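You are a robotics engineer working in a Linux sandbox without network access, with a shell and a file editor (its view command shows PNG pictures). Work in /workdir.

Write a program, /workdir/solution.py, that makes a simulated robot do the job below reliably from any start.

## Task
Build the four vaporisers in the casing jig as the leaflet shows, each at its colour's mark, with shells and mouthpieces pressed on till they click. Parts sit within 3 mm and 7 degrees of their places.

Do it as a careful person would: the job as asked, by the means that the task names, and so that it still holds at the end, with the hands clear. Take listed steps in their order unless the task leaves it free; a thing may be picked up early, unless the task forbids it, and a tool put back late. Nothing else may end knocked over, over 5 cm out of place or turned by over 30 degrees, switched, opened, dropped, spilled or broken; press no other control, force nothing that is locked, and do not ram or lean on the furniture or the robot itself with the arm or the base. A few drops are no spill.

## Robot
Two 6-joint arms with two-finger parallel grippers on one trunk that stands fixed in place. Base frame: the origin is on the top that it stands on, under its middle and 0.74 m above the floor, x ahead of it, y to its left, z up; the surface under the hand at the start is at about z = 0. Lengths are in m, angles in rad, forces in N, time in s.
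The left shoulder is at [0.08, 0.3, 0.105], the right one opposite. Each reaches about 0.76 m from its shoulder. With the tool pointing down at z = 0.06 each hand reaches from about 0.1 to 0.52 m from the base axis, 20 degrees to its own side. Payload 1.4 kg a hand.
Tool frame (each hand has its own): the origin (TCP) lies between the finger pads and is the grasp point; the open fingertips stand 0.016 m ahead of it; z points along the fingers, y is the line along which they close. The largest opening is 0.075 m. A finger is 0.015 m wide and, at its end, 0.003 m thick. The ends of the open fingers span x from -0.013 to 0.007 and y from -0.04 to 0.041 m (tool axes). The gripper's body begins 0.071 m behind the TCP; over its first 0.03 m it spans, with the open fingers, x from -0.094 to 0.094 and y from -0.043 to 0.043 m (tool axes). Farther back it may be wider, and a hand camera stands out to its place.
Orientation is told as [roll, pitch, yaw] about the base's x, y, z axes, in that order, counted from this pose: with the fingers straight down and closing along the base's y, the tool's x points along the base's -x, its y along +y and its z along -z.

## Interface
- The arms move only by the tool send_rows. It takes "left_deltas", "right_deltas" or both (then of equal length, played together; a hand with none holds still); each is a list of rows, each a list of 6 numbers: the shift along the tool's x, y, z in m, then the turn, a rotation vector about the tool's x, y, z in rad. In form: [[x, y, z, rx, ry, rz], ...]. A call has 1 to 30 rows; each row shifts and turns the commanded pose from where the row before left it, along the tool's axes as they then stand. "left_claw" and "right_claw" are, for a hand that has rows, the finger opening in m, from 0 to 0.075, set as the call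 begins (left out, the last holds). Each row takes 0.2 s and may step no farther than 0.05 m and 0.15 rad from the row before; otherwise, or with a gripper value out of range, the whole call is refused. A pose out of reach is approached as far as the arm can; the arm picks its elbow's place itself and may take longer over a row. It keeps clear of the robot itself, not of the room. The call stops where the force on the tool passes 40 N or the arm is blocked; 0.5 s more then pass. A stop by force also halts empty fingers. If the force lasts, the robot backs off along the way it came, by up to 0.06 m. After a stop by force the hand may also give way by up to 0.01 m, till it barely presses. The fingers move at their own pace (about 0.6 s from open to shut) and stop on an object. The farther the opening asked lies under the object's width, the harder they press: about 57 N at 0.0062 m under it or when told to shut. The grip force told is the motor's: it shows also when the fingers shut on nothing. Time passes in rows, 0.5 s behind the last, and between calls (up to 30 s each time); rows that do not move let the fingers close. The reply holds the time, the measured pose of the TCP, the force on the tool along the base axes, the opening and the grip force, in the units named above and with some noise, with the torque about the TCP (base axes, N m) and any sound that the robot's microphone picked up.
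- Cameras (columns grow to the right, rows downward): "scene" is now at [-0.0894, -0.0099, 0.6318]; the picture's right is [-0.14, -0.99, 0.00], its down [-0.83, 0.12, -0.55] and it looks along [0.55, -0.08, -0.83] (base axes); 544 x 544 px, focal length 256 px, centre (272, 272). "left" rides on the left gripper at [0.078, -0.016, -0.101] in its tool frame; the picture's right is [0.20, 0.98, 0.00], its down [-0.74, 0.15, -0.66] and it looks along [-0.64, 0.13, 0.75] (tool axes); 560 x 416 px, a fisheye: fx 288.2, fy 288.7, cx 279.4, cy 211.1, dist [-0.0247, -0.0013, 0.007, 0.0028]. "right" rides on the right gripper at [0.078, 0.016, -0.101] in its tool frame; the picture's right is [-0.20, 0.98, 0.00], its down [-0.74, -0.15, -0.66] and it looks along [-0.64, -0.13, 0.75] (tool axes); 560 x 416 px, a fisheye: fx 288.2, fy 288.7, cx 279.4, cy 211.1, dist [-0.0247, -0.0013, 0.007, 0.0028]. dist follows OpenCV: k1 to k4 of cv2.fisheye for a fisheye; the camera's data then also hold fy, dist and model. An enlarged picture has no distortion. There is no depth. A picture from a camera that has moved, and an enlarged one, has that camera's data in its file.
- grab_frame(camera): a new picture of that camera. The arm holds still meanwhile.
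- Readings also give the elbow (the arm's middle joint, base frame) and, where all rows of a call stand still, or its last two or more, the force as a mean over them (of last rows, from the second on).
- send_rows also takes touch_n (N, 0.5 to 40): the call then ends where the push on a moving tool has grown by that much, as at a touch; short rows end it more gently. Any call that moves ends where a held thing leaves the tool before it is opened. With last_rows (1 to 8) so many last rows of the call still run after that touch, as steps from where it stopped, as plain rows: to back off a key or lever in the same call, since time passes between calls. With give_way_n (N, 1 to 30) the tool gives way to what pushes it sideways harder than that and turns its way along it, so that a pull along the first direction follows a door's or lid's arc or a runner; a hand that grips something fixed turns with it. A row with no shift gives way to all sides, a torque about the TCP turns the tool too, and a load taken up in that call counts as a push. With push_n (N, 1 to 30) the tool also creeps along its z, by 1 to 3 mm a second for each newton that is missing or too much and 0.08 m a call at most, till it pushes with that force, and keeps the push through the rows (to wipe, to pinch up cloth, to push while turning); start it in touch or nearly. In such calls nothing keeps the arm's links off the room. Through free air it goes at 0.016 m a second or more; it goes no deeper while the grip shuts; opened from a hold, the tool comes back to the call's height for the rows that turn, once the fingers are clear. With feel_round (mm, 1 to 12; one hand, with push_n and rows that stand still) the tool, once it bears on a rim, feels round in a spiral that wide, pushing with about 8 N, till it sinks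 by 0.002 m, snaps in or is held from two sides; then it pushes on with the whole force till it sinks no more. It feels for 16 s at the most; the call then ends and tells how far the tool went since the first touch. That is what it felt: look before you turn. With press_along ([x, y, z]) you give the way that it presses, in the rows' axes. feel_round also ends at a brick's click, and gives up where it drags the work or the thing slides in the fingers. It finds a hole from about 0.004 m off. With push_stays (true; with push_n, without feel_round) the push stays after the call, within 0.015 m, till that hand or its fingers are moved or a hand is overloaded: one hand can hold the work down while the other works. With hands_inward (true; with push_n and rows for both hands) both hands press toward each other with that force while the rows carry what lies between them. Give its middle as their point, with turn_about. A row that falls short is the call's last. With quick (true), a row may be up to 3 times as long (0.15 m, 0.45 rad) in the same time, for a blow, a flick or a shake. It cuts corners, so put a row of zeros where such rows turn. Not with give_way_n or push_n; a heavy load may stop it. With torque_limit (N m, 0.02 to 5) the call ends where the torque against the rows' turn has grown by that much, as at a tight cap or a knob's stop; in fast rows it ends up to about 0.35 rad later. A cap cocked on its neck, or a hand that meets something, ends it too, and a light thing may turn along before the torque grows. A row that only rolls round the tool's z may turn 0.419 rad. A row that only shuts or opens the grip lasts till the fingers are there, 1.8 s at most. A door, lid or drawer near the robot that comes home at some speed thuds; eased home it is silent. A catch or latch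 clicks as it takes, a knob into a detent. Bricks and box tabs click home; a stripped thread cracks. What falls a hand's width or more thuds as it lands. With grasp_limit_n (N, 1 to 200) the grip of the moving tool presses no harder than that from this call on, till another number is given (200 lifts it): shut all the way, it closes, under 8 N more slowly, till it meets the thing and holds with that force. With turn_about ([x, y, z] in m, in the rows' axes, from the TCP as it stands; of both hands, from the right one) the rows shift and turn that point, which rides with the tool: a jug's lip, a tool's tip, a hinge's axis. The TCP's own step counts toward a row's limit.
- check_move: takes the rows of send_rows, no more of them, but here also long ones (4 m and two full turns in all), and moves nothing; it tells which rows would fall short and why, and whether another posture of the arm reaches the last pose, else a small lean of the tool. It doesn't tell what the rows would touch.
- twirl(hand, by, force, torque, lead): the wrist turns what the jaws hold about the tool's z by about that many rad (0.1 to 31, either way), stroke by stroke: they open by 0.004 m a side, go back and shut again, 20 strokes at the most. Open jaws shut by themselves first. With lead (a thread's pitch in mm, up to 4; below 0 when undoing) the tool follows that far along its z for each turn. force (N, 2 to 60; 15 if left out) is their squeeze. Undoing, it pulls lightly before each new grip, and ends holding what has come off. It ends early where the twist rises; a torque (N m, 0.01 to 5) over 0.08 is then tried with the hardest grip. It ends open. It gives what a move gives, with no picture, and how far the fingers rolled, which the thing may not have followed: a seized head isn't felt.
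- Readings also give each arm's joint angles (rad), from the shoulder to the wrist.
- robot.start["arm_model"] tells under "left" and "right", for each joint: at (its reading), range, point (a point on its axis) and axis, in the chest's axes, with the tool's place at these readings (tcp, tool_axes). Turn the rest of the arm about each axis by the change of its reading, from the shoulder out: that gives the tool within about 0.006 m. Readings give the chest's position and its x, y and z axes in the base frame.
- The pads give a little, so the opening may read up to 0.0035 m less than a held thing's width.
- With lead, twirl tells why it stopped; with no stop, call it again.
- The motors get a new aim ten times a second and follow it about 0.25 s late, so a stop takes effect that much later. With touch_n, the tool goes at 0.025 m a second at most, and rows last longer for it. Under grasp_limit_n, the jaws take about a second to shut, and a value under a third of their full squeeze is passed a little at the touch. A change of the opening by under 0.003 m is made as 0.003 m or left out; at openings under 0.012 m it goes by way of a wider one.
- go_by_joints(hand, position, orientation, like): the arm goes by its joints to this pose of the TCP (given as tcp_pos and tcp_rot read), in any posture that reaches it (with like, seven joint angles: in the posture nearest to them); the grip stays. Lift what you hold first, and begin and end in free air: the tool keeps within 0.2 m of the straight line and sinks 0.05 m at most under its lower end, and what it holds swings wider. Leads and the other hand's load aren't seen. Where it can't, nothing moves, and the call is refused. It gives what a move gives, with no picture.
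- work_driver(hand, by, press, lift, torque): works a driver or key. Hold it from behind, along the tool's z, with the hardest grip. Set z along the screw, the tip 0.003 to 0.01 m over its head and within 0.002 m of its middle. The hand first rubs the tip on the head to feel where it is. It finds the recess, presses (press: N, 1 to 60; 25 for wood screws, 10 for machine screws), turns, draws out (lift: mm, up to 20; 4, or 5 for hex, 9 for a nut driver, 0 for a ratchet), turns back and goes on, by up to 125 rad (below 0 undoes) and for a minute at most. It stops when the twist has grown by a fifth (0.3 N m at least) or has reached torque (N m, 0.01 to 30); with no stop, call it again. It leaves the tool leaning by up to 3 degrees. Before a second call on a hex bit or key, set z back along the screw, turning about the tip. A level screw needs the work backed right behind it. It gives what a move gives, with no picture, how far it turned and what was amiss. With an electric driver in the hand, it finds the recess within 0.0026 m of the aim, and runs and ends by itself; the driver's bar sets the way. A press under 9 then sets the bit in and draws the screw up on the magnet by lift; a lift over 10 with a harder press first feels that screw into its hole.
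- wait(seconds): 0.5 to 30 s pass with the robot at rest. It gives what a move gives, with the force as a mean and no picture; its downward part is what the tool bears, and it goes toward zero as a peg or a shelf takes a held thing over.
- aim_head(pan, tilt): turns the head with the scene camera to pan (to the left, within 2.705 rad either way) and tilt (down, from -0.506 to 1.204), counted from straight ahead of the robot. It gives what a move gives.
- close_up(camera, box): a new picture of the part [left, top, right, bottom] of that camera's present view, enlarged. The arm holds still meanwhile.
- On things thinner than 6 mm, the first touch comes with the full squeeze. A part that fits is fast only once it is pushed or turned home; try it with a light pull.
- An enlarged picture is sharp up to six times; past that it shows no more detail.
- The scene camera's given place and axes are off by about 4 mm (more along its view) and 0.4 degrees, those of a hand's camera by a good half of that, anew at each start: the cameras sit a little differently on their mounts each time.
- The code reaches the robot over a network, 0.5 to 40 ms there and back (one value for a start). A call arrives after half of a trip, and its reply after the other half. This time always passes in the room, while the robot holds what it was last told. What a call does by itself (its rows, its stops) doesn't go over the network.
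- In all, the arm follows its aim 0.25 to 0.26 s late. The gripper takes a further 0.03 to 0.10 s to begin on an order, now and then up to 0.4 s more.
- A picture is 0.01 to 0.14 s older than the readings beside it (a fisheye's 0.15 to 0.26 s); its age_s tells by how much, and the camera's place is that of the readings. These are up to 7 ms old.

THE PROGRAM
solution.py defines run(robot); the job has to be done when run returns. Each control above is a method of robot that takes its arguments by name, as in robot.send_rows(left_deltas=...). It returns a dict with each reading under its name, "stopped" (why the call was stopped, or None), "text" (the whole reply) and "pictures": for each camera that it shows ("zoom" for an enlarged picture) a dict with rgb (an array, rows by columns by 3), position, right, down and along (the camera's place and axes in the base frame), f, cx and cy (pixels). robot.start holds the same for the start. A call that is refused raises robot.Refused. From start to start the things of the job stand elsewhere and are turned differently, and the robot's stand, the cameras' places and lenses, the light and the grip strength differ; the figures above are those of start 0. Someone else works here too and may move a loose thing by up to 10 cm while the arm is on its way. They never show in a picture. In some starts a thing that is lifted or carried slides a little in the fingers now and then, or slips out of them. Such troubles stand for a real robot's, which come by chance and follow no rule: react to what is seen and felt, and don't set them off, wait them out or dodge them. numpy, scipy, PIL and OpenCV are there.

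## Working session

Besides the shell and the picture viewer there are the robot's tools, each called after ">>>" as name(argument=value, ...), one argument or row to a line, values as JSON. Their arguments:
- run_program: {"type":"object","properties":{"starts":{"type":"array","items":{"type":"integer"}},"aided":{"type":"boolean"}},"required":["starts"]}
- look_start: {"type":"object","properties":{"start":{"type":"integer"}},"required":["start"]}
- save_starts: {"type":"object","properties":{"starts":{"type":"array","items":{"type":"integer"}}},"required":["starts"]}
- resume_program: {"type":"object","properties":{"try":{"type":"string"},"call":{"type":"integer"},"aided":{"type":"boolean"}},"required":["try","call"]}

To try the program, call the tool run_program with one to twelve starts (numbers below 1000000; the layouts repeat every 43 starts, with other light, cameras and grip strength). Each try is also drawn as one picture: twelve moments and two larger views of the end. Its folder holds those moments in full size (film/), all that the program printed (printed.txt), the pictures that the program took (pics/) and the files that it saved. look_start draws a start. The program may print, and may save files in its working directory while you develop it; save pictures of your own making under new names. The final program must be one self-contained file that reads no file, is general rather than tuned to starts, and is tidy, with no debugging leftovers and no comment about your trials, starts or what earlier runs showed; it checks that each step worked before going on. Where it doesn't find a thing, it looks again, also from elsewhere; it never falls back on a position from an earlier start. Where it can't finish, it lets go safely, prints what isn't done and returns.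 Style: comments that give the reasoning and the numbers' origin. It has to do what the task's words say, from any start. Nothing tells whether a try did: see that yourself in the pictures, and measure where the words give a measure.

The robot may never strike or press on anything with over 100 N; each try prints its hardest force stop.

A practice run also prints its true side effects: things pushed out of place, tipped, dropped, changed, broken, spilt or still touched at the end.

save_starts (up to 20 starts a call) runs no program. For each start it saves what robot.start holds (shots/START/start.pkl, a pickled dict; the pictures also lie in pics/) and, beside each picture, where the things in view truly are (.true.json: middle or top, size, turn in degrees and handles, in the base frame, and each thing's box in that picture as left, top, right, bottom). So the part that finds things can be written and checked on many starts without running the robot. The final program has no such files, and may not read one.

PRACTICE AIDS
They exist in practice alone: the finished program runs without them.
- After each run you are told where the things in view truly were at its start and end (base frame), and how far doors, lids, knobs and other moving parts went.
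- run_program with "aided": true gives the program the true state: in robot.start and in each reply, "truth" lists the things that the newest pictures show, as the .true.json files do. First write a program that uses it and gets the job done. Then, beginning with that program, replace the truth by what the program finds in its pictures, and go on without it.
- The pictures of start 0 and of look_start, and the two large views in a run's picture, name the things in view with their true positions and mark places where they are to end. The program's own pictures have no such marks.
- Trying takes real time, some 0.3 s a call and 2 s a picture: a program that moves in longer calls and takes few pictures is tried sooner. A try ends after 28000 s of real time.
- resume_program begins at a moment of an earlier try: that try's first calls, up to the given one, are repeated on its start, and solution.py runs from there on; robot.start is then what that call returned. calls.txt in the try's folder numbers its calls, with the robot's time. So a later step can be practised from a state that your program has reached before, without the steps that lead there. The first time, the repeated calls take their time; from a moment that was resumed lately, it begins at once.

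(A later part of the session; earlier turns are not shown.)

View /tmp/m.png

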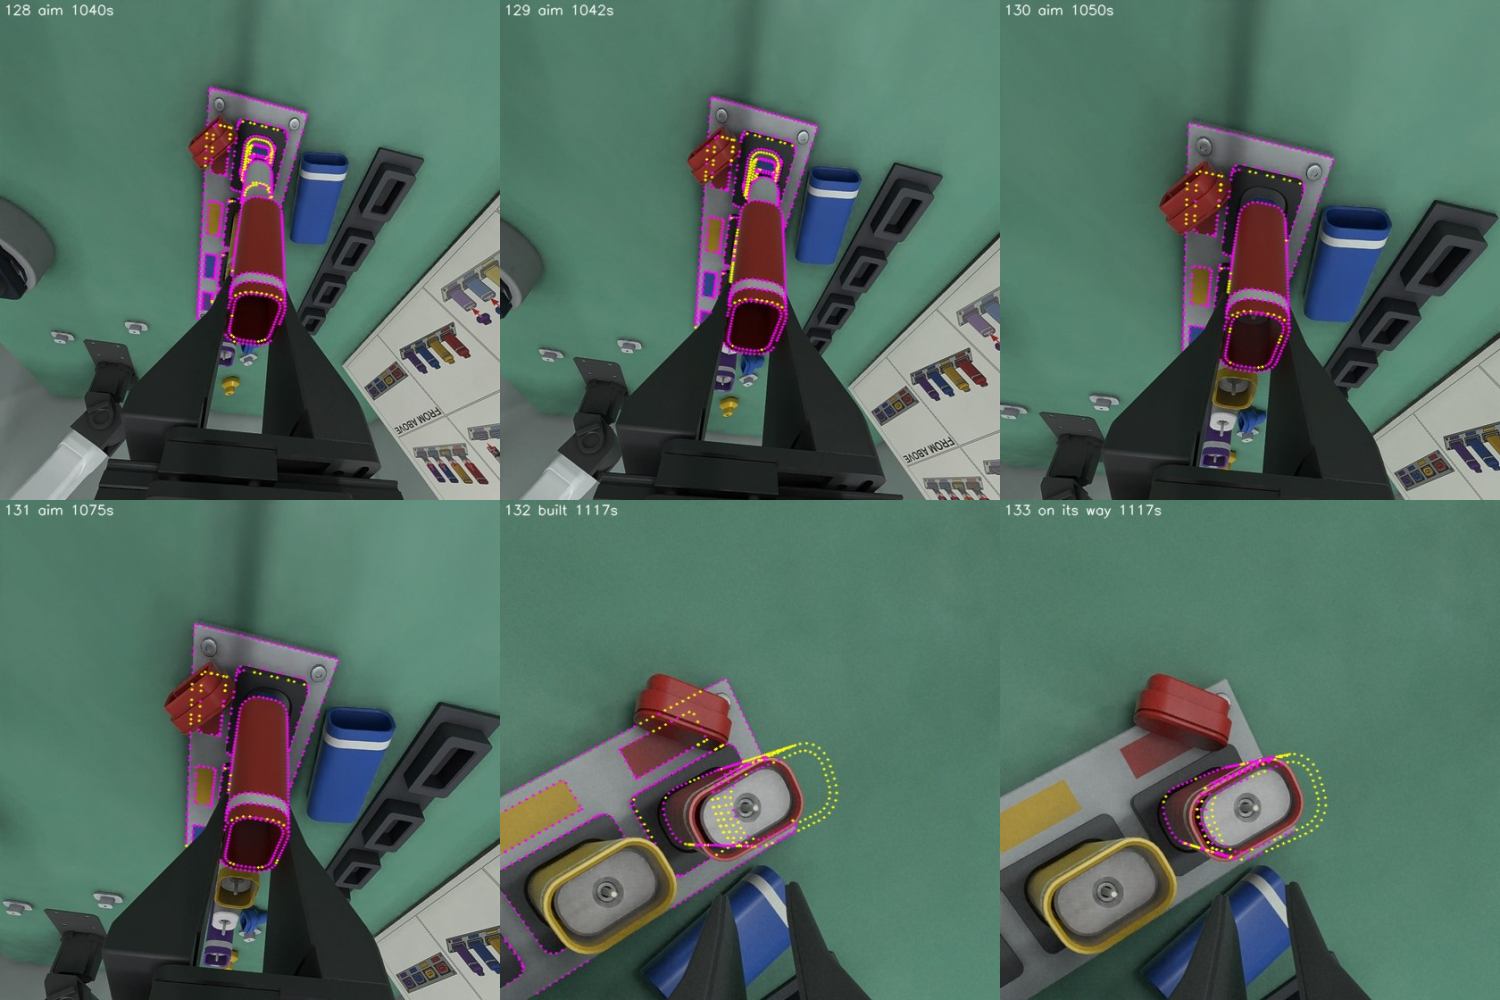

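```bash
cd /workdir && awk '$1<=700' runs/021_start6/dev.txt | grep -E "MOVE|REPLAN|TROUBLE|doubt|scene;|   [!?] | built |found" | grep -v CK | cut -c1-190 | head -120
```

```text
   7   83 found yellow shell [281. 256.  12.] tilt 90 
   7   83 found purple shell [430. 296.  12.] tilt 90 
   7   83 found red shell [400. 191.  12.] tilt 90 
   7   83 found blue shell [309. 113.  12.] tilt 90 
   7   83 found core [158. 116.  10.] tilt 88 
   7   83 found core [ 238. -359.   40.] tilt 0 
   7   83 found core [ 405. -148.   10.] tilt 86 
   7   83 found red mouthpiece [ 367. -147.   10.] tilt 111 
   7   83 found yellow mouthpiece [ 283. -285.   16.] tilt 0 
   7   83 found blue mouthpiece [ 298. -129.   10.] tilt 112 
   7   83 found red end cap [161. 208.   9.] tilt 1 
   7   83 found purple mouthpiece [ 186. -206.   10.] tilt 112 
   7   83 found blue end cap [301. 353.   9.] tilt 0 
   7   83 found core [123.   1.  40.] tilt 0 
   7   83 found top seal [  -1. -195.    7.] tilt 0 
   7   83 found top seal [ 457. -260.    7.] tilt 0 
   7   83 found top seal [ 303. -188.    7.] tilt 0 
   7   83 found top seal [ 120. -137.    7.] tilt 1 
   7   83 found yellow end cap [ 94. 144.   9.] tilt 180 
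   7   83 found purple end cap [150.  49.   9.] tilt 1 
   7   83    #3 scene; missing []
  95  209 MOVE purple end cap right cost -0.1 width 24 height 8 lean 6 final
 125  248    #22 built sup 0.99 n 381 sup 0.80 n 194
 125  248    built (-0.0 0.3 -0.6)mm (0.1 -0.5 -0.6)deg mark 0.00 [('purple end cap', [0.253, -0.053, 0.015], 0, 90.0)]
 125  258 MOVE blue end cap left cost 0.5 width 38 height 8 lean 0 final
 151  287 TROUBLE the blue end cap was dropped on purpose
 155  298 found blue end cap [307.  40.  12.] tilt 90 
 155  298    #25 scene; missing []
 155  312 MOVE red end cap left cost 0.5 width 38 height 8 lean 0 final
 181  337 TROUBLE the red end cap was dropped on purpose
 185  348    doubt purple end cap 0.56 81 (0.4 -0.2 0.1)mm (0.6 -1.2 0.1)deg
 191  354    #28 built sup 0.87 n 284 sup 0.64 n 214
 191  354    built (-0.1 -0.1 0.3)mm (0.0 -0.1 0.7)deg mark 0.00 [('red end cap', [0.218, 0.143, 0.018], 112, 34.0)]
 191  354    #29 scene; missing []
 191  364 MOVE blue end cap right cost 4.2 width 38 height 8 lean 48 via tilt 15 at [ 370. -263.]
 227  429 MOVE blue end cap right cost -0.2 width 24 height 8 lean 6 final
 260  477    #38 built sup 0.99 n 408 sup 0.86 n 193
 260  477    built (0.1 -0.2 -0.7)mm (-0.1 -0.5 -0.0)deg mark 0.00 [('blue end cap', [0.253, 0.009, 0.015], 0, 90.0)]
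 260  484 MOVE yellow end cap right cost 11.4 width 38 height 8 lean 138 via tilt 100 at [ 225. -149.]
 275  506 found yellow end cap [ 97. 144.   9.] tilt 1 
 275  506    #40 scene; missing []
 275  513 MOVE yellow end cap right cost 0.4 width 24 height 8 lean 12 final
 304  557    #46 built sup 0.95 n 375 sup 0.96 n 192
 304  557    built (-0.2 0.3 -0.6)mm (-0.0 -0.4 -0.7)deg mark 0.00 [('yellow end cap', [0.253, 0.071, 0.015], 0, -91.0)]
 309  569    doubt red end cap 0.01 72 (-1.4 2.9 -0.0)mm (-0.2 -0.1 0.0)deg
 309  569    doubt purple end cap 0.59 83 (0.4 -0.2 0.1)mm (0.6 -1.0 0.3)deg
 315  576    #47 built sup 0.88 n 312 sup 0.66 n 214
 315  576    built (0.1 -0.0 0.2)mm (-0.0 -0.1 -0.4)deg mark 0.00 [('red end cap', [0.218, 0.143, 0.018], 112, 34.0)]
 315  576    #48 scene; missing []
 315  599 MOVE core left cost 0.1 width 18 height 57 lean 6 final
 360  652    #53 built sup 0.89 n 319 sup 0.77 n 220
 360  652    built (-0.6 0.9 -1.2)mm (0.0 -0.1 0.1)deg mark 0.30 [('padded core', [0.159, 0.116, 0.009], 86, -71.0), ('padded core', [0.406, -0.15, 0.009], 86, -153.0)]
 360  669 MOVE core right cost 1.2 width 32 height 57 lean 0 final
 408  732    #58 built sup 0.94 n 420 sup 0.76 n 250
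 408  732    built (-0.9 -0.7 0.9)mm (-0.2 0.1 0.4)deg mark 0.15 [('padded core', [0.159, 0.116, 0.009], 86, -71.0), ('padded core', [0.406, -0.15, 0.009], 86, -153.0)]
 408  742 MOVE core right cost 3.5 width 32 height 63 lean 60 via tilt 0 at [130. -50.]
 441  793 MOVE core right cost 0.0 width 18 height 57 lean 12 final
 464  821 TROUBLE the core was dropped on purpose
 468  833    doubt purple end cap 0.59 83 (0.3 -0.2 0.1)mm (0.7 -0.8 0.1)deg
 468  835 found core [154.  71.  14.] tilt 85 
 468  835    #65 scene; missing []
 468  845 MOVE core left cost 3.2 width 32 height 63 lean 60 via tilt 0 at [115.  70.]
 481  865 MOVE core right cost 3.6 width 32 height 57 lean 66 via tilt 0 at [ 370. -245.]
 498  883 found core [ 404. -148.   10.] tilt 85 
 498  883    #68 scene; missing []
 498  886 found core [ 404. -148.   10.] tilt 85 askew
 498  886    #70 scene; missing []
 518  917    #75 scene; missing ['core']
 518  917    #76 scene; missing ['core']
 518  923 MOVE core right cost 0.0 width 18 height 57 lean 12 final
 556  978    #81 built sup 0.98 n 370 sup 0.71 n 236
 556  978    built (0.5 0.2 0.4)mm (0.1 -0.1 0.2)deg mark 0.24 [('padded core', [0.156, 0.071, 0.009], 86, -169.0), ('padded core', [0.253, 0.009, 0.049], 0, -89.0)]
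 556  983 MOVE core left cost 4.4 width 32 height 63 lean 66 via tilt 0 at [115.  70.]
 593 1042 MOVE core left cost 0.1 width 18 height 57 lean 6 final
 631 1102    #90 built sup 0.99 n 235 sup 0.73 n 221
 631 1102    built (-0.6 0.6 0.2)mm (0.1 -0.2 0.3)deg mark 0.27 [('padded core', [0.254, -0.053, 0.049], 0, -90.0), ('padded core', [0.253, 0.009, 0.049], 0, -89.0)]
 637 1114    #91 scene; missing []
 637 1147 MOVE yellow shell left cost 2.7 width 38 height 66 lean 72 via tilt 0 at [295. 250.]
 683 1218 MOVE yellow shell left cost 0.2 width 24 height 60 lean 12 final
```

```bash
cd /workdir && cat src/d_view.py && cat src/e_find.py
```

```text
from b_shape import *  # DEV


# ---------------------------------------------------------------------------
# Pictures, and the fit of a shape's pose to the edges in one.
# ---------------------------------------------------------------------------
BENCH_RGB = np.array([0.66, 1.0, 0.85])  # the green mat, in the light that makes white white


def white_balance(rgb, otherwise=np.full(3, 1 / 120)):
    """Gains that bring the mat in this picture to BENCH_RGB; each camera has its own cast."""
    x = rgb.reshape(-1, 3).astype(float)
    r, g, b = x.T
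    mat = (g > 1.2 * r) & (g > 1.02 * b) & (b > 1.05 * r) & (g > 40)
    return BENCH_RGB / np.median(x[mat], 0) if mat.mean() > 0.03 else otherwise


def paints_of(colour):
    """How much each balanced colour looks like each paint, from 0 to 1.

    Ratios of the channels hardly change in shade. As (log R/G, log B/G) the mat lies at
    (-0.4, -0.15), red at (1.1, -0.1), yellow at (0.2, -1.3), blue at (-0.55, 0.6), purple
    at (0.45, 0.85) and greys at 0; the ramps lie about halfway between.
    """
    logs = np.log(np.maximum(colour, 0) + np.float32(0.04))
    a, b = logs[..., 0] - logs[..., 1], logs[..., 2] - logs[..., 1]
    light = logs.max(-1)
    red = ramp(a - np.abs(b), 0.15, 0.45)
    yellow = ramp(-b - np.maximum(a, 0), 0.3, 0.6)
    blue = np.minimum(ramp(b - 0.3 * a, 0.22, 0.5), ramp(-a, 0.0, 0.2))
    purple = np.minimum(np.minimum(ramp(b, 0.18, 0.42), ramp(a, -0.1, 0.1)), ramp(b - 0.5 * a, 0, 0.2))
    rest = np.maximum(1 - red - yellow - blue - purple, 0)
    bench = rest * ramp(-a, 0.16, 0.32) * ramp(light, -1.3, -0.95)
    grey = rest - bench
    return np.stack([bench, red, yellow, blue, purple, grey * ramp(light, -0.75, -0.4),
                     grey * ramp(-light, 0.1, 0.45), grey, light], -1)


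def camera_pose(picture):
    u, _, v = np.linalg.svd(np.array([picture[k] for k in ("right", "down", "along")], float).T)
    return pose(u @ v, picture["position"])


class View:
    """A picture with its camera. `C` is the best guess of the camera's true pose."""

    def __init__(self, picture, gains, C=None):
        self.image = picture["rgb"].astype(np.float32) * gains.astype(np.float32)
        self.size = np.array(self.image.shape[1::-1])
        self.f = np.array([picture["f"], picture.get("fy", picture["f"])])
        self.centre = np.array([picture["cx"], picture["cy"]]) - 0.5  # pixels count from their corner
        self.dist = picture.get("dist")
        self.C = camera_pose(picture) if C is None else C
        self.maps = {}
        self.made_of = picture, gains  # DEV

    def project(self, P):
        """Pixels of points given in the camera's frame."""
        P = np.asarray(P)
        if self.dist is None:
            return P[..., :2] / np.maximum(P[..., 2:], 1e-3) * self.f + self.centre
        r = np.linalg.norm(P[..., :2], axis=-1, keepdims=True) + 1e-12
        t = np.arctan2(r, P[..., 2:])
        t = t * np.polyval([*self.dist[::-1], 1], np.minimum(t, 1.2) ** 2)
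        return P[..., :2] * t / r * self.f + self.centre

    def pixels(self, P):
        return self.project(apply(inv(self.C), P))

    def rays(self, uv):
        xy = (np.asarray(uv, float) - self.centre) / self.f
        if self.dist is not None:
            r = np.linalg.norm(xy, axis=-1, keepdims=True) + 1e-12
            t = r
            for _ in range(3):
                t = r / np.polyval([*self.dist[::-1], 1], np.minimum(t, 1.2) ** 2)
            xy = xy * np.tan(np.minimum(t, 1.5)) / r
        return unit(np.concatenate([xy, np.ones_like(xy[..., :1])], -1))

    def on_plane(self, uv, z):
        d = self.rays(uv) @ self.C[:3, :3].T
        return self.C[:3, 3] + d * (z - self.C[2, 3]) / d[..., 2:]

    def inside(self, uv, margin=0):
        return ((uv >= margin) & (uv <= self.size - 1 - margin)).all(-1)

    def sample(self, uv):
        return cv2.remap(self.image, uv.astype(np.float32), None, cv2.INTER_LINEAR,
                         borderMode=cv2.BORDER_REPLICATE)

    def paint_map(self, step):
        """Paints of the picture shrunk `step` times."""
        if step not in self.maps:
            small = cv2.resize(self.image, None, fx=1 / step, fy=1 / step, interpolation=cv2.INTER_AREA)
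            self.maps[step] = paints_of(small if step > 1 else cv2.GaussianBlur(small, (0, 0), 0.7))
        return self.maps[step]


class Outline:
    """The edge points of a shape at pose T (camera frame) that the picture should show.

    Two rays, just either side of each point, tell which paints meet there, and whether
    one of the `others` (shape, pose) hides it. `key` is the paint whose map should step
    down along the normal where `sign` is 1, up where it is -1. With `plain`, any change of
    colour counts too, though less, and edges that no paint tells (`sign` 0) are taken in.
    """

    def __init__(self, view, shape, T, others=(), most=260, plain=False):
        eye = inv(T)[:3, 3]
        sight = unit(eye - shape.points)
        f1, f2 = (shape.n1 * sight).sum(1), (shape.n2 * sight).sum(1)
        chosen = np.flatnonzero(shape.exact & ((f1 * f2 < 0) | ((f1 > 0) & (f2 > 0) & shape.crease)))
        P = apply(T, shape.points[chosen])
        chosen = chosen[view.inside(view.project(P), 4) & (P[:, 2] > 0.02)]
        if len(chosen) > 2 * most:
            chosen = chosen[np.linspace(0, len(chosen) - 1, 2 * most).astype(int)]
        P = apply(T, shape.points[chosen])
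        uv, depth = view.project(P), np.linalg.norm(P, axis=1)
        run = unit(view.project(P + 1e-4 * shape.tangents[chosen] @ T[:3, :3].T) - uv)
        normal = run[:, ::-1] * (1, -1)
        aside = np.maximum(1.5, 0.35 * MM * view.f[0] / depth)[:, None] * normal
        rays = view.rays(np.vstack([uv - aside, uv + aside]))
        own, piece = shape.hit(T, rays)
        paint = np.where(np.isinf(own), BENCH, shape.paints[piece])
        met, depths = own.copy(), np.tile(depth, 2)
        for other, pose_ in others:
            centre = apply(pose_, other.centre)
            near = np.flatnonzero(np.linalg.norm(np.cross(rays, centre), axis=1) < other.radius)
            if len(near):
                t, piece = other.hit(pose_, rays[near])
                closer = t < met[near]
                met[near[closer]], paint[near[closer]] = t[closer], other.paints[piece[closer]]
        in_front = (met < depths - 4 * MM).reshape(2, -1)
        hidden = in_front.all(0) | (in_front & (met < own).reshape(2, -1)).any(0)
        mine = np.isfinite(own).reshape(2, -1)
        before, after = paint.reshape(2, -1)
        # The more telling paint is the key: a colour before the mat; black is told by lightness.
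        rank = np.array([2, 3, 3, 3, 3, 1, 0, 0])
        first = rank[before] + 0.5 * mine[0] >= rank[after] + 0.5 * mine[1]
        key, sign = np.where(first, before, after), np.where(first, 1, -1)
        grey = rank[key] < 3
        key[grey & ((before == BLACK) | (after == BLACK))] = LIGHT
        sign[(before == after) | (grey & ((before == MIXED) | (after == MIXED)))] = 0
        keep = np.flatnonzero(~hidden & mine.any(0) & ((sign != 0) | plain))
        self.points, self.uv, self.normal = shape.points[chosen[keep]], uv[keep], normal[keep]
        self.key, self.sign = key[keep], sign[keep]
        self.view, self.plain = view, plain

    def __len__(self):
        return len(self.points)

    def move(self, T):
        self.uv = self.view.project(apply(T, self.points))

    def search(self, reach):
        """Offset (px) along each normal to the best edge within reach, and its strength."""
        w = 2 if reach < 5 else int(2 + reach / 5)
        s = np.arange(-reach - w - 1, reach + w + 2)
        line = self.uv[:, None] + s[None, :, None] * self.normal[:, None]
        side = self.normal[:, None, ::-1] * (1, -1)
        colour = sum(self.view.sample(line + k * side) for k in (-1, 0, 1)) / 3
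        n = np.arange(len(self))
        levels = np.dstack([paints_of(colour)[n, :, self.key], np.log(np.maximum(colour, 0) + 0.15)])
        total = np.cumsum(np.pad(levels, ((0, 0), (1, 0), (0, 0))), 1)
        at = np.arange(w + 1, len(s) - w - 1)
        steps = (total[:, at] - total[:, at - w] - total[:, at + w + 1] + total[:, at + 1]) / w
        step = np.tanh(1.2 * steps[..., 0] * (self.sign * np.where(self.key == LIGHT, 1.6, 1))[:, None])
        if self.plain:
            step = np.maximum(step, 0) + 0.5 * np.tanh(4 * np.abs(steps[..., 1:]).max(2))
        step *= self.view.inside(line[:, at], 1)
        best = (step * np.exp(-0.5 * (s[at] / (reach + 1.0)) ** 2)).argmax(1)
        strength, i = step[n, best], at[best]
        # The paint maps are not linear in a blurred edge; its true place is where the
        # colour itself changes fastest.
        window = colour[n[:, None], i[:, None] + np.arange(-3, 4)]
        change = np.diff(window, axis=1) @ unit(window[:, -1] - window[:, 0])[..., None]
        weight = np.maximum(change[..., 0] - 0.4 * change.max(1), 0) + 1e-9
        return s[i] + weight @ np.arange(-2.5, 3) / weight.sum(1), strength

    def slide(self, reach, spread_px=None):
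        """The shift of the whole outline (px) that suits the paint maps best, and how well."""
        step = int(np.clip(round(reach / 16), 1, 6))
        maps = self.view.paint_map(step)
        use = np.flatnonzero(self.sign)[::max(1, len(self) // 120)]
        k = np.arange(-(reach // step), reach // step + 1, dtype=np.int32)
        du, dv = (g.ravel() for g in np.meshgrid(k, k))
        score = 0
        for way in (-1, 1):
            u, v = np.round((self.uv[use] + 0.5) / step - 0.5 + way * 1.6 * self.normal[use]).astype(np.int32).T
            values = maps[np.clip(v[:, None] + dv, 0, maps.shape[0] - 1),
                          np.clip(u[:, None] + du, 0, maps.shape[1] - 1), self.key[use, None]]
            score = score - way * self.sign[use, None] * values
        score = np.clip(score, -1, 1).mean(0)
        best = (score - 0.05 * (du * du + dv * dv) * (step / reach) ** 2).argmax()
        return np.array([du[best], dv[best]]) * step, score[best]


class Fit:
    """Pose T of a shape in the camera's frame, from a guess with covariance `prior`.

    `support` is the share of its outline that is found on an edge and `sharpness` the share found
    to within 0.3 mm; `info` is what the picture alone tells about the pose (inverse covariance),
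    `count` the number of points in view, `evidence` how many more of them fit than would by chance.
    """

    def __init__(self, view, shape, guess, prior, others=(), slack=3 * MM, start=None, fine=True):
        self.args = view, shape, guess, prior, others, slack  # DEV
        self.T = guess.copy() if start is None else start.copy()
        self.support, self.sharpness, self.evidence, self.count = 0.0, 0.0, 0.0, 0
        self.info, most = np.zeros((6, 6)), 260 if fine else 120
        middle = apply(self.T, shape.centre)
        depth = norm(middle) if shape.radius < 0.06 else max(0.6 * norm(middle), 0.1)
        scale = view.f[0] / depth
        reach = int(np.clip(slack * scale, 3, 100))
        if reach > 14:
            outline = Outline(view, shape, self.T, others, most)
            if len(outline) < 12:
                return
            duv = outline.slide(reach)[0]
            uv = outline.uv.mean(0)
            distance = np.linalg.norm(apply(self.T, outline.points), axis=1).mean()
            self.T[:3, 3] += (view.rays(uv + duv) - view.rays(uv)) * distance
            reach = int(np.clip(reach / 3, 10, 20))
        # Light and shade make an outline look some 0.2 mm larger or smaller all round, which
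        # passes for a shift along the line of sight. That share is taken out again at the end.
        swell = np.r_[middle * 0.2 * MM / shape.radius, 0, 0, 0]
        belief = np.linalg.inv(prior + np.outer(swell, swell))
        reaches = [reach] * 2 + [r for r in (12, 8, 5) if r < reach] + [3] * (2 + fine)
        for k, reach in enumerate(reaches):
            plain = fine and k >= 2 and reach <= max(5, MM * scale)  # else any edge nearby would do
            if k % 2 == 0 or k == len(reaches) - 1 or plain > outline.plain:
                outline = Outline(view, shape, self.T, others, most, plain)
            if len(outline) < 12:
                if plain or not fine:
                    return
                continue
            outline.move(self.T)
            offset, strength = outline.search(reach)
            target = outline.uv + offset[:, None] * outline.normal
            found = ramp(strength, 0.18, 0.45)
            for width in (0.6, 0.35, 0.25):
                P = apply(self.T, outline.points)
                uv = view.project(P)
                slope = np.stack([((view.project(P + 1e-5 * e) - uv) * outline.normal).sum(1)
                                  for e in np.eye(3)], 1) / 1e-5
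                J = np.hstack([slope, np.cross(P - self.T[:3, 3], slope)])
                miss = ((target - uv) * outline.normal).sum(1)
                soft = max(reach * width, 0.2 * MM * scale)
                weight = found / (1 + (miss / soft) ** 2) ** 2
                # Neighbouring points share their errors: count them as 40 independent ones,
                # each off by the blur (0.35 px) and the model's own error (0.1 mm).
                weight *= min(1, 40 / len(miss)) / (0.35 ** 2 + (0.1 * MM * scale) ** 2 + 0.1 * (reach - 3))
                info, pull = (J.T * weight) @ J, (J.T * weight) @ miss
                self.T = nudge(self.T, np.linalg.solve(info + belief, pull + belief @ gap(self.T, guess)))
        self.T = nudge(self.T, -swell * (swell @ belief @ gap(guess, self.T)))
        self.info = info - np.outer(info @ swell, info @ swell) / (1 + swell @ info @ swell)
        self.count = len(outline)
        share = np.where(outline.sign == 0, 0.15, 1)  # a crease shows only in some lights
        self.support = float(np.average(found * (np.abs(miss) < max(1.5, 0.45 * MM * scale)), weights=share))
        self.sharpness = float(np.average(found * np.exp(-(miss / max(0.8, 0.3 * MM * scale)) ** 2), weights=share))
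        self.evidence = (self.sharpness - 0.2) * share.sum()
        self.outline, self.miss, self.found = outline, miss, found  # DEV


def best_fit(view, shape, guess, prior, others=(), slack=3 * MM, start=None):
    """A wide search can end on a neighbouring edge; then one that keeps nearer does better."""
    fit = Fit(view, shape, guess, prior, others, slack, start)
    for narrow in (2.2 * MM, 1 * MM):
        if fit.support < 0.85 and narrow < slack:
            fit = max(fit, Fit(view, shape, guess, prior, others, narrow, start), key=lambda f: f.evidence)
    return fit
from c_parts import *  # DEV
from d_view import *  # DEV


def find_jig(view):
    """The jig's pose from a picture of the bench, or None."""
    cell = 3 * MM
    x, y = np.meshgrid(np.arange(0.1, 0.5, cell), np.arange(-0.55, 0.55, cell), indexing="ij")
    uv = view.pixels(np.stack([x, y, np.full_like(x, 6 * MM)], -1))
    flat = paints_of(view.sample(uv)) * view.inside(uv)[..., None]
< truncated lines 282-317 >
...       if len(near):
            seen[near] = thing.shape.hit(back @ thing.T, rays[near])[0] > depth[near] - 2 * MM
    return seen


def facing(view, core, fit, others):
    """How well a fit has the core's battery on the right side. Turned by half, a core has much the
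    same outline, but its blue is then wrong over 0.2 to 0.45 of the battery's area."""
    back, battery = inv(view.C), Shape([p for p in core.shape.pieces if p.paint == BLUE])
    P = apply(fit.T, battery.corners)
    uv = view.project(P)
    margin = 0.25 * np.ptp(uv, axis=0).max()
    grid = np.stack(np.meshgrid(*np.linspace(uv.min(0) - margin, uv.max(0) + margin, 50).T), -1)
    rays, free = view.rays(grid.reshape(-1, 2)), view.inside(grid).ravel()
    depth, piece = core.shape.hit(fit.T, rays)
    drawn = np.isfinite(depth) & (core.shape.paints[piece] == BLUE)
    for other in others:
        behind = np.inf if BLUE in other.shape.paints else norm(P.mean(0))
        free &= other.shape.hit(back @ other.T, rays)[0] >= np.minimum(depth, behind)
    wrong = np.abs(paints_of(view.sample(grid))[..., BLUE].ravel() - drawn)[free].sum()
    return 0.5 * fit.sharpness - wrong / max(np.isfinite(battery.hit(fit.T, rays)[0]).sum(), 1)


def band_wrong(view, shell, T, others):
    """Whether a shell shows its colour where pose T has the white band, and less so near its other end."""
    coloured = []
    for z, unseen in ((BAND, 0.0), (LENGTH - BAND, 0.3)):
        corners = ring(z, *BODY)
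        P = apply(T, along_edges(corners, np.roll(corners, 1, 0), 2 * MM)[0])
        uv = view.pixels(P[in_sight(view, view.C, P, others + [Thing(shell.name, shell.shape, T)])])
        coloured.append(paints_of(view.sample(uv[None]))[0, :, shell.paint].mean() if len(uv) > 7 else unseen)
    dev.say("   band %.2f %.2f" % tuple(coloured))  # DEV
    return coloured[0] > coloured[1] + 0.3


def shows_through(view, shape, fit, behind, others):
    """The share of a thing's edges that are seen although the fitted shape should hide them."""
    back = inv(view.C)
    lines = Outline(view, behind.shape, back @ behind.T, [(t.shape, back @ t.T) for t in others if t is not behind], 900)
    if len(lines) == 0:
        return 0.0
    hidden = np.all([np.isfinite(shape.hit(fit.T, view.rays(lines.uv + k * lines.normal))[0]) for k in (-6, 6)], axis=0)
    return (lines.search(2)[1][hidden] > 0.35).sum() / max(hidden.sum(), 10)


def draw(canvas, view, shape, T, step, corner=(0, 0), label=None):
    """Paints a shape at world pose T into a picture shrunk `step` times, far pieces first."""
    M = inv(view.C) @ T
    eye = inv(M)[:3, 3]
    for piece in sorted(shape.pieces, key=lambda p: -(abs(eye[2] - np.clip(eye[2], *p.span))
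                                                      + 0.01 * norm(eye - p.middle))):
        P = apply(M, piece.corners)
        if P[:, 2].min() > 0.01:
            uv = (view.project(P) + 0.5) / step - 0.5 - corner
            hull = cv2.convexHull(np.clip(uv * 16, -1e6, 1e6).astype(np.int32))
            cv2.fillConvexPoly(canvas, hull, int(piece.paint if label is None else label), cv2.LINE_8, 4)


def resting(shape, R, xy, floor=0.0):
    """The pose with turn R that has its middle over xy and its lowest corner on the floor."""
    return pose(R, (*(xy - (R @ shape.centre)[:2]), floor - (shape.corners @ R[2]).min()))


class Search:
    """Looks for parts in a view, by what they would add to a drawing of the things known.

    Each patch of paint that the drawing lacks is compared with every way a missing part
    can lie. The best few are fitted to the edges, and the one that explains most is kept.
    `flat` things lie under parts; `screens` may hide them; `zone` tells where parts can be.
    With `askew`, parts may also lean on something, as they do after a fall.
    """

    SUITS = 2.45  # a part in plain view suits the picture by about 3.4, a false one by less than this

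    def __init__(self, view, flat, screens, zone, distance, askew=False):
        self.view, self.flat, self.screens, self.zone, self.askew = view, list(flat), list(screens), zone, askew
        self.step = max(1, round(1.3 * MM * view.f[0] / distance))
        self.paints = view.paint_map(self.step)
        self.parts = []

    def floor(self, P):
        """What a part at P most likely stands on: the jig's plate or the bench."""
        x, y, _ = apply(inv(self.flat[0].T), P)
        return PLATE * MM * (JIG.low[0] < x < JIG.high[0] and JIG.low[1] < y < JIG.high[1])

    def gains(self):
        """For each paint, what a pixel gains by being drawn in it instead of as it is."""
        view, size = self.view, self.paints.shape[:2]
        labels, front, blind = (np.zeros(size, np.uint8) for _ in range(3))
        for thing in self.flat + sorted(self.parts, key=lambda t: -norm(t.middle - view.C[:3, 3])):
            draw(labels, view, thing.shape, thing.T, self.step)
        for things, canvas in ((self.parts, front), (self.screens, blind)):
            for thing in things:
                draw(canvas, view, thing.shape, thing.T, self.step, label=1)
        now = np.take_along_axis(self.paints, labels[..., None], 2)
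        gain = self.paints[..., :LIGHT] - now
        # Where a known part is drawn, a new one may as well lie behind it.
        gain[front > 0] = np.maximum(gain[front > 0], -0.15)
        gain[blind > 0] = np.minimum(gain[blind > 0], 0) * 0.3
        return gain

    def patches(self, gain, paint):
        """Box, area and place of each unexplained patch of a paint."""
        mask = cv2.morphologyEx((gain[..., paint] > 0.5).astype(np.uint8), cv2.MORPH_OPEN, np.ones((3, 3)))
        _, _, stats, centres = cv2.connectedComponentsWithStats(mask)
        for (x, y, w, h, area), centre in zip(stats[1:], centres[1:]):
            P = self.view.on_plane((centre + 0.5) * self.step - 0.5, 15 * MM)
            pixel = norm(P - self.view.C[:3, 3]) * self.step / self.view.f[0]
            if 50 < area * (pixel / MM) ** 2 < 9000 and self.zone(P):
                yield (x, y, w, h), area, P

    def template(self, shape, T):
        """A small drawing of the shape, and where its corner lies."""
        uv = (self.view.pixels(apply(T, shape.corners)) + 0.5) / self.step - 0.5
        corner = np.floor(uv.min(0)).astype(int) - 3
        size = np.minimum(np.ceil(uv.max(0)).astype(int) + 4 - corner, 400)
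        canvas = np.zeros(size[::-1], np.uint8)
        draw(canvas, self.view, shape, T, self.step, corner)
        return canvas, corner

    @staticmethod
    def window(gain, corner, size):
        out = np.zeros((size[1], size[0], gain.shape[2]), np.float32)
        low, high = np.maximum(corner, 0), np.minimum(corner + size, gain.shape[1::-1])
        if (high > low).all():
            (a, b), (c, d) = low - corner, high - corner
            out[b:d, a:c] = gain[low[1]:high[1], low[0]:high[0]]
        return out

    def scores(self, gain, part, canvas, low, size):
        """The gain of a drawing at each place in a window, less the same paint just outside it."""
        area = self.window(gain, low, size)
        rim = cv2.dilate((canvas > 0).astype(np.uint8), np.ones((5, 5))) > (canvas > 0)
        layers = [(np.maximum(area[..., part.paint], 0), -0.6 * rim)]
        layers += [(area[..., p], canvas == p) for p in set(part.shape.paints)]
        return sum(cv2.matchTemplate(np.ascontiguousarray(a), b.astype(np.float32), cv2.TM_CCORR) for a, b in layers)

    def guesses(self, gain, part, box, area):
        """The best place and heading for each way the part can lie on a patch."""
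        view, shape = self.view, part.shape
        centre = (np.array(box[:2]) + np.array(box[2:]) / 2) * self.step
        leans = [rx(0)] + [turn(a * DEG) for turn in (rx, ry) for a in (22, -22) if self.askew and part.kind is not CORE]
        for lean, (rest, usual) in itertools.product(leans, part.kind.rests):
            rest = lean @ rest
            half = part.kind.symmetric and abs(rest[2, 2]) > 0.99
            height = resting(shape, rest, np.zeros(2))[2, 3] + (rest @ shape.centre)[2]
            floor = self.floor(view.on_plane(centre, height))
            height += floor
            xy = view.on_plane(centre, height)[:2]
            found = []
            for yaw in np.arange(0, 180 if half else 360, 15) * DEG:
                T = resting(shape, rz(yaw) @ rest, xy, floor)
                canvas, corner = self.template(shape, T)
                if (canvas == part.paint).sum() > 5 * area:
                    continue
                v, u = np.nonzero(canvas == part.paint)
                if len(u) == 0:
                    continue
                # Slide it so that its main paint covers the patch, or any piece of a larger one.
                play = np.abs(np.array(box[2:]) - (np.ptp(u), np.ptp(v))) // 2 + 4
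                low = np.array(box[:2]) + np.array(box[2:]) // 2 - ((u.min() + u.max()) // 2, (v.min() + v.max()) // 2) - play
                scores = self.scores(gain, part, canvas, low, 2 * play + canvas.shape[::-1])
                _, score, _, at = cv2.minMaxLoc(scores)
                moved = view.on_plane(centre + (low + at - corner) * self.step, height)[:2]
                found.append((score * (0.9 + 0.1 * usual), yaw, usual, resting(shape, rz(yaw) @ rest, moved, floor)))
            found.sort(key=lambda f: -f[0])
            other = [f for f in found if abs(wrap(f[1] - found[0][1], np.pi if half else 2 * np.pi)) > 50 * DEG]
            for score, _, usual, T in found[:1] + other[:1]:
                yield score, part, usual, T

    def shading(self, shape, T, canvas, corner):
        """Correlation of the picture's lightness with the rule that tops are light and hollows dark."""
        v, u = np.nonzero(canvas)
        uv = np.stack([u, v], 1) + corner
        uv = uv[((uv >= 0) & (uv < self.paints.shape[1::-1])).all(1)][::max(1, len(uv) // 400)]
        rays = self.view.rays((uv + 0.5) * self.step - 0.5)
        M = inv(self.view.C) @ T
        depth, piece = shape.hit(M, rays)
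        use = np.isfinite(depth) & (shape.paints[piece] == shape.paints[0])
        if use.sum() < 20:
            return 0.0
        P = apply(inv(M), rays[use] * depth[use, None])
        normals = np.stack([shape.distance(P + 1e-5 * e) - shape.distance(P - 1e-5 * e) for e in np.eye(3)], 1)
        model = np.where([shape.pieces[i].dark for i in piece[use]], -0.6, unit(normals) @ T[2, :3])
        light = self.paints[uv[use, 1], uv[use, 0], LIGHT]
        model, light = model - model.mean(), light - light.mean()
        return float(model @ light / np.sqrt((model @ model + 0.02 * len(P)) * (light @ light + 0.005 * len(P))))

    def judge(self, gain, part, usual, T):
        """Fits a guess to the edges. Returns how likely it is beside other readings, how well it
        suits the picture, and its pose."""
        near = [t for t in self.flat + self.parts + self.screens
                if t in self.screens or norm(t.middle - T[:3, 3]) < t.shape.radius + 0.15]
        loose = 10 if self.askew else 7 if part.kind is CORE and T[2, 2] < 0.9 else 0.7
        prior = spread([4, 4, loose * 0.6], [loose, loose, 10])
        if self.askew:  # it may lie on top of something, and so be nearer than it was thought
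            sight = np.r_[unit(T[:3, 3] - self.view.C[:3, 3]) * 8 * MM, 0, 0, 0]
            prior += np.outer(sight, sight)
        fit = locate(self.view, part.shape, T, prior, near, 4 * MM, fine=False)
        canvas, corner = self.template(part.shape, fit.world)
        size = np.array(canvas.shape[::-1])
        score = float(self.scores(gain, part, canvas, corner, size)[0, 0])
        if score < 0.2 * max((canvas > 0).sum(), 10) or not self.zone(apply(fit.world, part.shape.centre)):
            return -np.inf, 0.0, T
        lowest = apply(fit.world, part.shape.corners)[:, 2].min()
        if lowest < 0:  # it only seems smaller than it is
            sight = fit.world[:3, 3] - self.view.C[:3, 3]
            fit.world = shift(*sight * -lowest / min(sight[2], -0.05)) @ fit.world
        match = np.take_along_axis(self.window(self.paints, corner, size), canvas[..., None], 2)[canvas > 0].mean()
        back = inv(self.view.C)
        lines = Outline(self.view, part.shape, fit.T, [(t.shape, back @ t.T) for t in near], 150, plain=True)
        creases = lines.search(1)[1][lines.sign == 0] if len(lines) else []
        suits = (match + fit.support + (np.mean(creases) if len(creases) > 8 else 0.4)
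                 + self.shading(part.shape, fit.world, canvas, corner))
        if 1.9 < suits < self.SUITS:  # odd light spoils paint and shading, but no false part has such sharp edges
            fine = locate(self.view, part.shape, fit.world, spread(2, 2), near, 2 * MM)
            suits += 0.55 * (fine.sharpness > 0.5 and fine.evidence > 40)
        self.last = np.round([match, fit.support, np.mean(creases) if len(creases) > 8 else 0.4, suits], 2)  # DEV
        area = score * (self.step * norm(fit.T[:3, 3]) / self.view.f[0] / MM) ** 2
        return np.log(area) + suits + 0.5 * fit.sharpness + 0.7 * usual, suits, fit.world

    def run(self, missing, known=()):
        """Gives each missing part that is seen its pose; returns those parts."""
        self.parts, missing, readings, found = list(known), list(missing), {}, []
        while missing:
            gain, options = self.gains(), []
            for paint in {part.paint for part in missing}:
                kinds = {p.kind: p for p in missing if p.paint == paint}
                for box, area, _ in self.patches(gain, paint):
                    key = (paint, *box, area)
                    if key not in readings:
                        guesses = sorted((g for p in kinds.values() for g in self.guesses(gain, p, box, area)),
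                                         key=lambda g: -g[0])
                        readings[key] = [(*self.judge(gain, *g[1:]), g[1].kind) for g in guesses[:8]
                                         if g[0] > max(0.62 * guesses[0][0], 0.2 * area)]
                    options += [(likely, T, kinds[kind], key) for likely, suits, T, kind in readings[key]
                                if kind in kinds and suits > self.SUITS]
            if not options:
                break
            _, T, part, key = max(options, key=lambda option: option[0])
            loose = self.askew or abs(T[2, 2]) < 0.9  # on a rounded side it can rest at many angles
            part.T, part.doubt = T, spread([2.5, 2.5, 2], 5) if loose else spread([2.5, 2.5, 0.7], [1, 1, 5])
            readings[key] = []
            missing.remove(part)
            self.parts.append(part)
            found.append(part)
            # Readings of other patches that this part has just explained are void.
            for key, old in list(readings.items()):
                if any(norm(apply(r[2], r[3].centre) - part.middle) < 0.06 for r in old):
                    del readings[key]
        return found
```

```bash
cd /workdir && python3 dev/fits.py 021 6 27-29 -c 3 -s 560; cat dev/fits.py
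```

```text
import sys,glob; sys.path.insert(0,'/workdir/dev')
from viz import sheet,cv2
# fits.py run start n1 n2 ... [-c cols] [-s size]
a=sys.argv[1:]; cols=4; size=400
if '-c' in a: i=a.index('-c'); cols=int(a[i+1]); del a[i:i+2]
if '-s' in a: i=a.index('-s'); size=int(a[i+1]); del a[i:i+2]
d=f'/workdir/runs/{int(a[0]):03d}_start{a[1]}'; ims=[]
for t in a[2:]:
    if ':' in t: s,t=t.split(':'); d=f'/workdir/runs/{int(a[0]):03d}_start{s}'
    lo,hi=(t.split('-')*2)[:2] if '-' not in t else t.split('-')
    ims+=[cv2.imread(f'{d}/fits/{k:03d}.jpg') for k in range(int(lo),int(hi)+1)]
sheet([i for i in ims if i is not None],cols,size=size)
```

View /tmp/m.png

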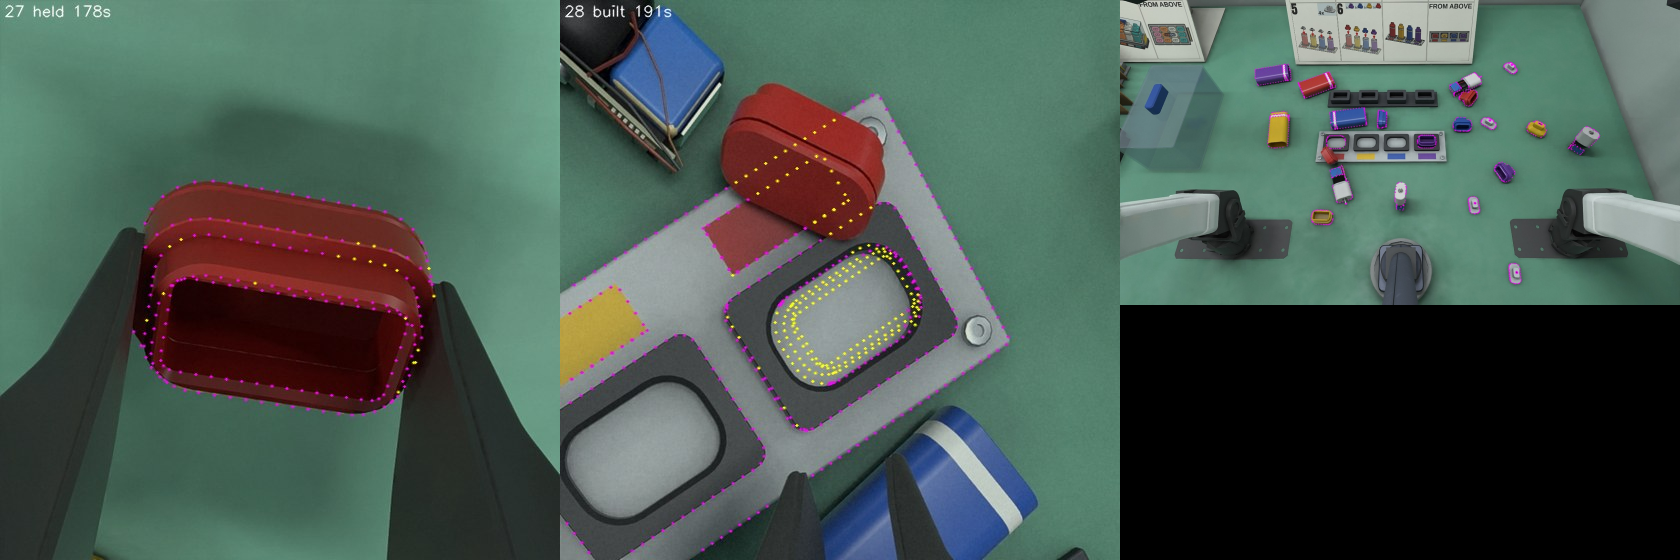

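```bash
cd /workdir && sed -n 1,60p src/e_find.py && cat src/b_shape.py | sed -n 1,103p && cat dev/ed.py && ls runs | tail -15
```

```text
from c_parts import *  # DEV
from d_view import *  # DEV


def find_jig(view):
    """The jig's pose from a picture of the bench, or None."""
    cell = 3 * MM
    x, y = np.meshgrid(np.arange(0.1, 0.5, cell), np.arange(-0.55, 0.55, cell), indexing="ij")
    uv = view.pixels(np.stack([x, y, np.full_like(x, 6 * MM)], -1))
    flat = paints_of(view.sample(uv)) * view.inside(uv)[..., None]
    best = (0, None)
    for yaw in np.arange(-120, -59, 3) * DEG:
        score = 0
        for k, colour in enumerate(COLOURS):
            for paint, across, size in ((colour, -30, (3, 9)), (BLACK, 16, (2, 12)), (BLACK, -16, (2, 12))):
                d = rz(yaw) @ [(k - 1.5) * 62 * MM, across * MM, 0] / cell
                mean = cv2.blur(flat[..., paint], size[::-1])
                moved = cv2.warpAffine(mean, np.float32([[1, 0, -d[1]], [0, 1, -d[0]]]), mean.shape[::-1])
                score = score + moved * (1 if paint == colour else 0.25)
        at = np.unravel_index(score.argmax(), score.shape)
        best = max(best, (score[at], (x[at], y[at], yaw)), key=lambda b: b[0])
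    if best[0] < 2.2:
        return None
    x, y, yaw = best[1]
    return pose(rz(yaw), (x, y, 0))


def locate(view, shape, guess, prior, others=(), slack=3 * MM, fine=True):
    """A Fit with poses and covariance in the world's frame; its result is in `world`."""
    back = inv(view.C)
    R = turn6(back[:3, :3])
    task = view, shape, back @ guess, R @ prior @ R.T, [(o.shape, back @ o.T) for o in others], slack
    fit = best_fit(*task) if fine else Fit(*task, fine=False)
    fit.world = view.C @ fit.T
    return fit


def in_sight(lens, C, P, things, margin=4):
    """Which points a camera at pose C has in its picture, with none of the things before them."""
    back = inv(C)
    P = apply(back, P)
    rays, depth = unit(P), np.linalg.norm(P, axis=1)
    seen = lens.inside(lens.project(P), margin) & (P[:, 2] > 0.03)
    for thing in things:
        near = np.flatnonzero(seen & (np.linalg.norm(np.cross(rays, apply(back, thing.middle)), axis=1) < thing.shape.radius))
        if len(near):
            seen[near] = thing.shape.hit(back @ thing.T, rays[near])[0] > depth[near] - 2 * MM
    return seen


def facing(view, core, fit, others):
    """How well a fit has the core's battery on the right side. Turned by half, a core has much the
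    same outline, but its blue is then wrong over 0.2 to 0.45 of the battery's area."""
    back, battery = inv(view.C), Shape([p for p in core.shape.pieces if p.paint == BLUE])
    P = apply(fit.T, battery.corners)
    uv = view.project(P)
    margin = 0.25 * np.ptp(uv, axis=0).max()
    grid = np.stack(np.meshgrid(*np.linspace(uv.min(0) - margin, uv.max(0) + margin, 50).T), -1)
    rays, free = view.rays(grid.reshape(-1, 2)), view.inside(grid).ravel()
    depth, piece = core.shape.hit(fit.T, rays)
from a_geom import *  # DEV


# ---------------------------------------------------------------------------
# Shapes: every thing is a union of painted convex pieces.
# ---------------------------------------------------------------------------
BENCH, RED, YELLOW, BLUE, PURPLE, WHITE, BLACK, MIXED, LIGHT = range(9)
COLOURS = {RED: "red", YELLOW: "yellow", BLUE: "blue", PURPLE: "purple"}


def ring(z, length, width, radius=0.0, x=0.0, y=0.0):
    """Corner points (m) of a rounded rectangle given in mm."""
    arc = np.linspace(0, np.pi / 2, 7 if radius > 4.5 else 4 if radius > 0 else 1)
    points = []
    for k, (sx, sy) in enumerate(((1, 1), (-1, 1), (-1, -1), (1, -1))):
        for a in arc + k * np.pi / 2:
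            points.append((x + sx * (length / 2 - radius) + radius * np.cos(a),
                           y + sy * (width / 2 - radius) + radius * np.sin(a), z))
    return np.array(points) * MM


def along_edges(A, B, spacing):
    """Evenly spaced points on the segments A-B, with the index of each one's segment."""
    counts = np.maximum(1, np.round(np.linalg.norm(B - A, axis=1) / spacing)).astype(int)
    index = np.repeat(np.arange(len(A)), counts)
    part = np.concatenate([(np.arange(n) + 0.5) / n for n in counts])[:, None]
    return A[index] + part * (B - A)[index], index


class Piece:
    """The convex hull of some points. A rough piece fills space, but its edges are not sought."""

    def __init__(self, paint, *points, dark=False, rough=False):
        self.paint, self.dark, self.rough = paint, dark, rough
        hull = ConvexHull(np.vstack(points))
        self.corners = hull.points[hull.vertices]
        self.middle, self.span = self.corners.mean(0), (self.corners[:, 2].min(), self.corners[:, 2].max())
        self.planes = np.unique(hull.equations.round(6), axis=0)
        normals = hull.equations[:, :3]
        edges = [(*np.delete(hull.simplices[i], k), i, j)
                 for i, row in enumerate(hull.neighbors) for k, j in enumerate(row)
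                 if i < j and normals[i] @ normals[j] < 0.9995]
        a, b, i, j = np.array(edges).T
        self.edges = hull.points[a], hull.points[b], normals[i], normals[j]

    def scaled(self, scale):
        piece = Piece(self.paint, self.corners * scale, dark=self.dark, rough=self.rough)
        a, b, n1, n2 = self.edges
        piece.edges = a * scale, b * scale, unit(n1 / scale), unit(n2 / scale)
        return piece


class Shape:
    """Pieces, and points on their edges that a picture can be searched for."""

    def __init__(self, pieces, spacing=2 * MM):
        self.pieces = pieces
        self.corners = np.vstack([p.corners for p in pieces])
        self.low, self.high = self.corners.min(0), self.corners.max(0)
        self.centre = (self.low + self.high) / 2
        self.radius = np.linalg.norm(self.corners - self.centre, axis=1).max()
        A, B, n1, n2 = (np.vstack(column) for column in zip(*(p.edges for p in pieces)))
        self.points, i = along_edges(A, B, spacing)
        self.tangents, self.n1, self.n2 = unit(B - A)[i], n1[i], n2[i]
        self.crease = np.abs((self.n1 * self.n2).sum(1) - 0.9) > 0.0999
        self.exact = np.repeat([not p.rough for p in pieces], [len(p.edges[0]) for p in pieces])[i]
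        self.planes = np.vstack([p.planes for p in pieces])
        self.first = np.cumsum([0] + [len(p.planes) for p in pieces[:-1]])
        self.paints = np.array([p.paint for p in pieces])

    def hit(self, T, rays):
        """Depth and piece where rays from the origin first meet the shape at pose T."""
        eye = inv(T)[:3, 3]
        slope = (rays @ T[:3, :3] @ self.planes[:, :3].T).astype(np.float32)
        height = (self.planes[:, :3] @ eye + self.planes[:, 3]).astype(np.float32)
        t = -height / np.where(np.abs(slope) < 1e-9, np.float32(1e-9), slope)
        enter = np.maximum.reduceat(np.where(slope < 0, t, -np.inf), self.first, axis=1)
        leave = np.minimum.reduceat(np.where(slope >= 0, t, np.inf), self.first, axis=1)
        enter[(enter > leave) | (enter < 0)] = np.inf
        nearest = enter.argmin(1)
        return enter[np.arange(len(rays)), nearest], nearest

    def distance(self, P):
        """Signed distance of points from the shape; a little too small beside corners."""
        heights = P @ self.planes[:, :3].T + self.planes[:, 3]
        return np.maximum.reduceat(heights, self.first, axis=1).min(1)


def block(paint, z0, z1, *outline, rough=False, **place):
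    return Piece(paint, ring(z0, *outline, **place), ring(z1, *outline, **place), rough=rough)


def filler(z0, z1, *outline, **place):
    return block(MIXED, z0, z1, *outline, rough=True, **place)


def hollow(paint, z, *outline, facing=1, deep=0.0):
    """The mouth of a hollow in a face at height z: a dark film, with its edge `deep` down a chamfer."""
    piece = Piece(paint, ring(z - 0.03, *outline), ring(z + 0.03, *outline), dark=True)
    edge = ring(z - facing * deep, *outline)
    normal = np.tile(facing * UP, (len(edge), 1))
    piece.edges = edge, np.roll(edge, 1, 0), normal, normal
    return piece
def sub(f,a,b):
    f=f if '/' in f else '/workdir/src/'+f+'.py'
    s=open(f).read(); assert s.count(a)==1,(f,a[:80],s.count(a)); open(f,'w').write(s.replace(a,b))
def cut(f,a,b,new):
    """replace from the start of a up to (not including) b"""
    f=f if '/' in f else '/workdir/src/'+f+'.py'
    s=open(f).read(); assert s.count(a)==1,(f,a[:80],s.count(a)); i=s.index(a); j=s.index(b,i+1) if b else len(s); open(f,'w').write(s[:i]+new+s[j:])
018_start3
019_start17
019_start18
019_start4
019_start9
020_start0
020_start1
020_start2
020_start3
021_start4
021_start5
021_start6
021_start7
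021_start8
021_start9
```

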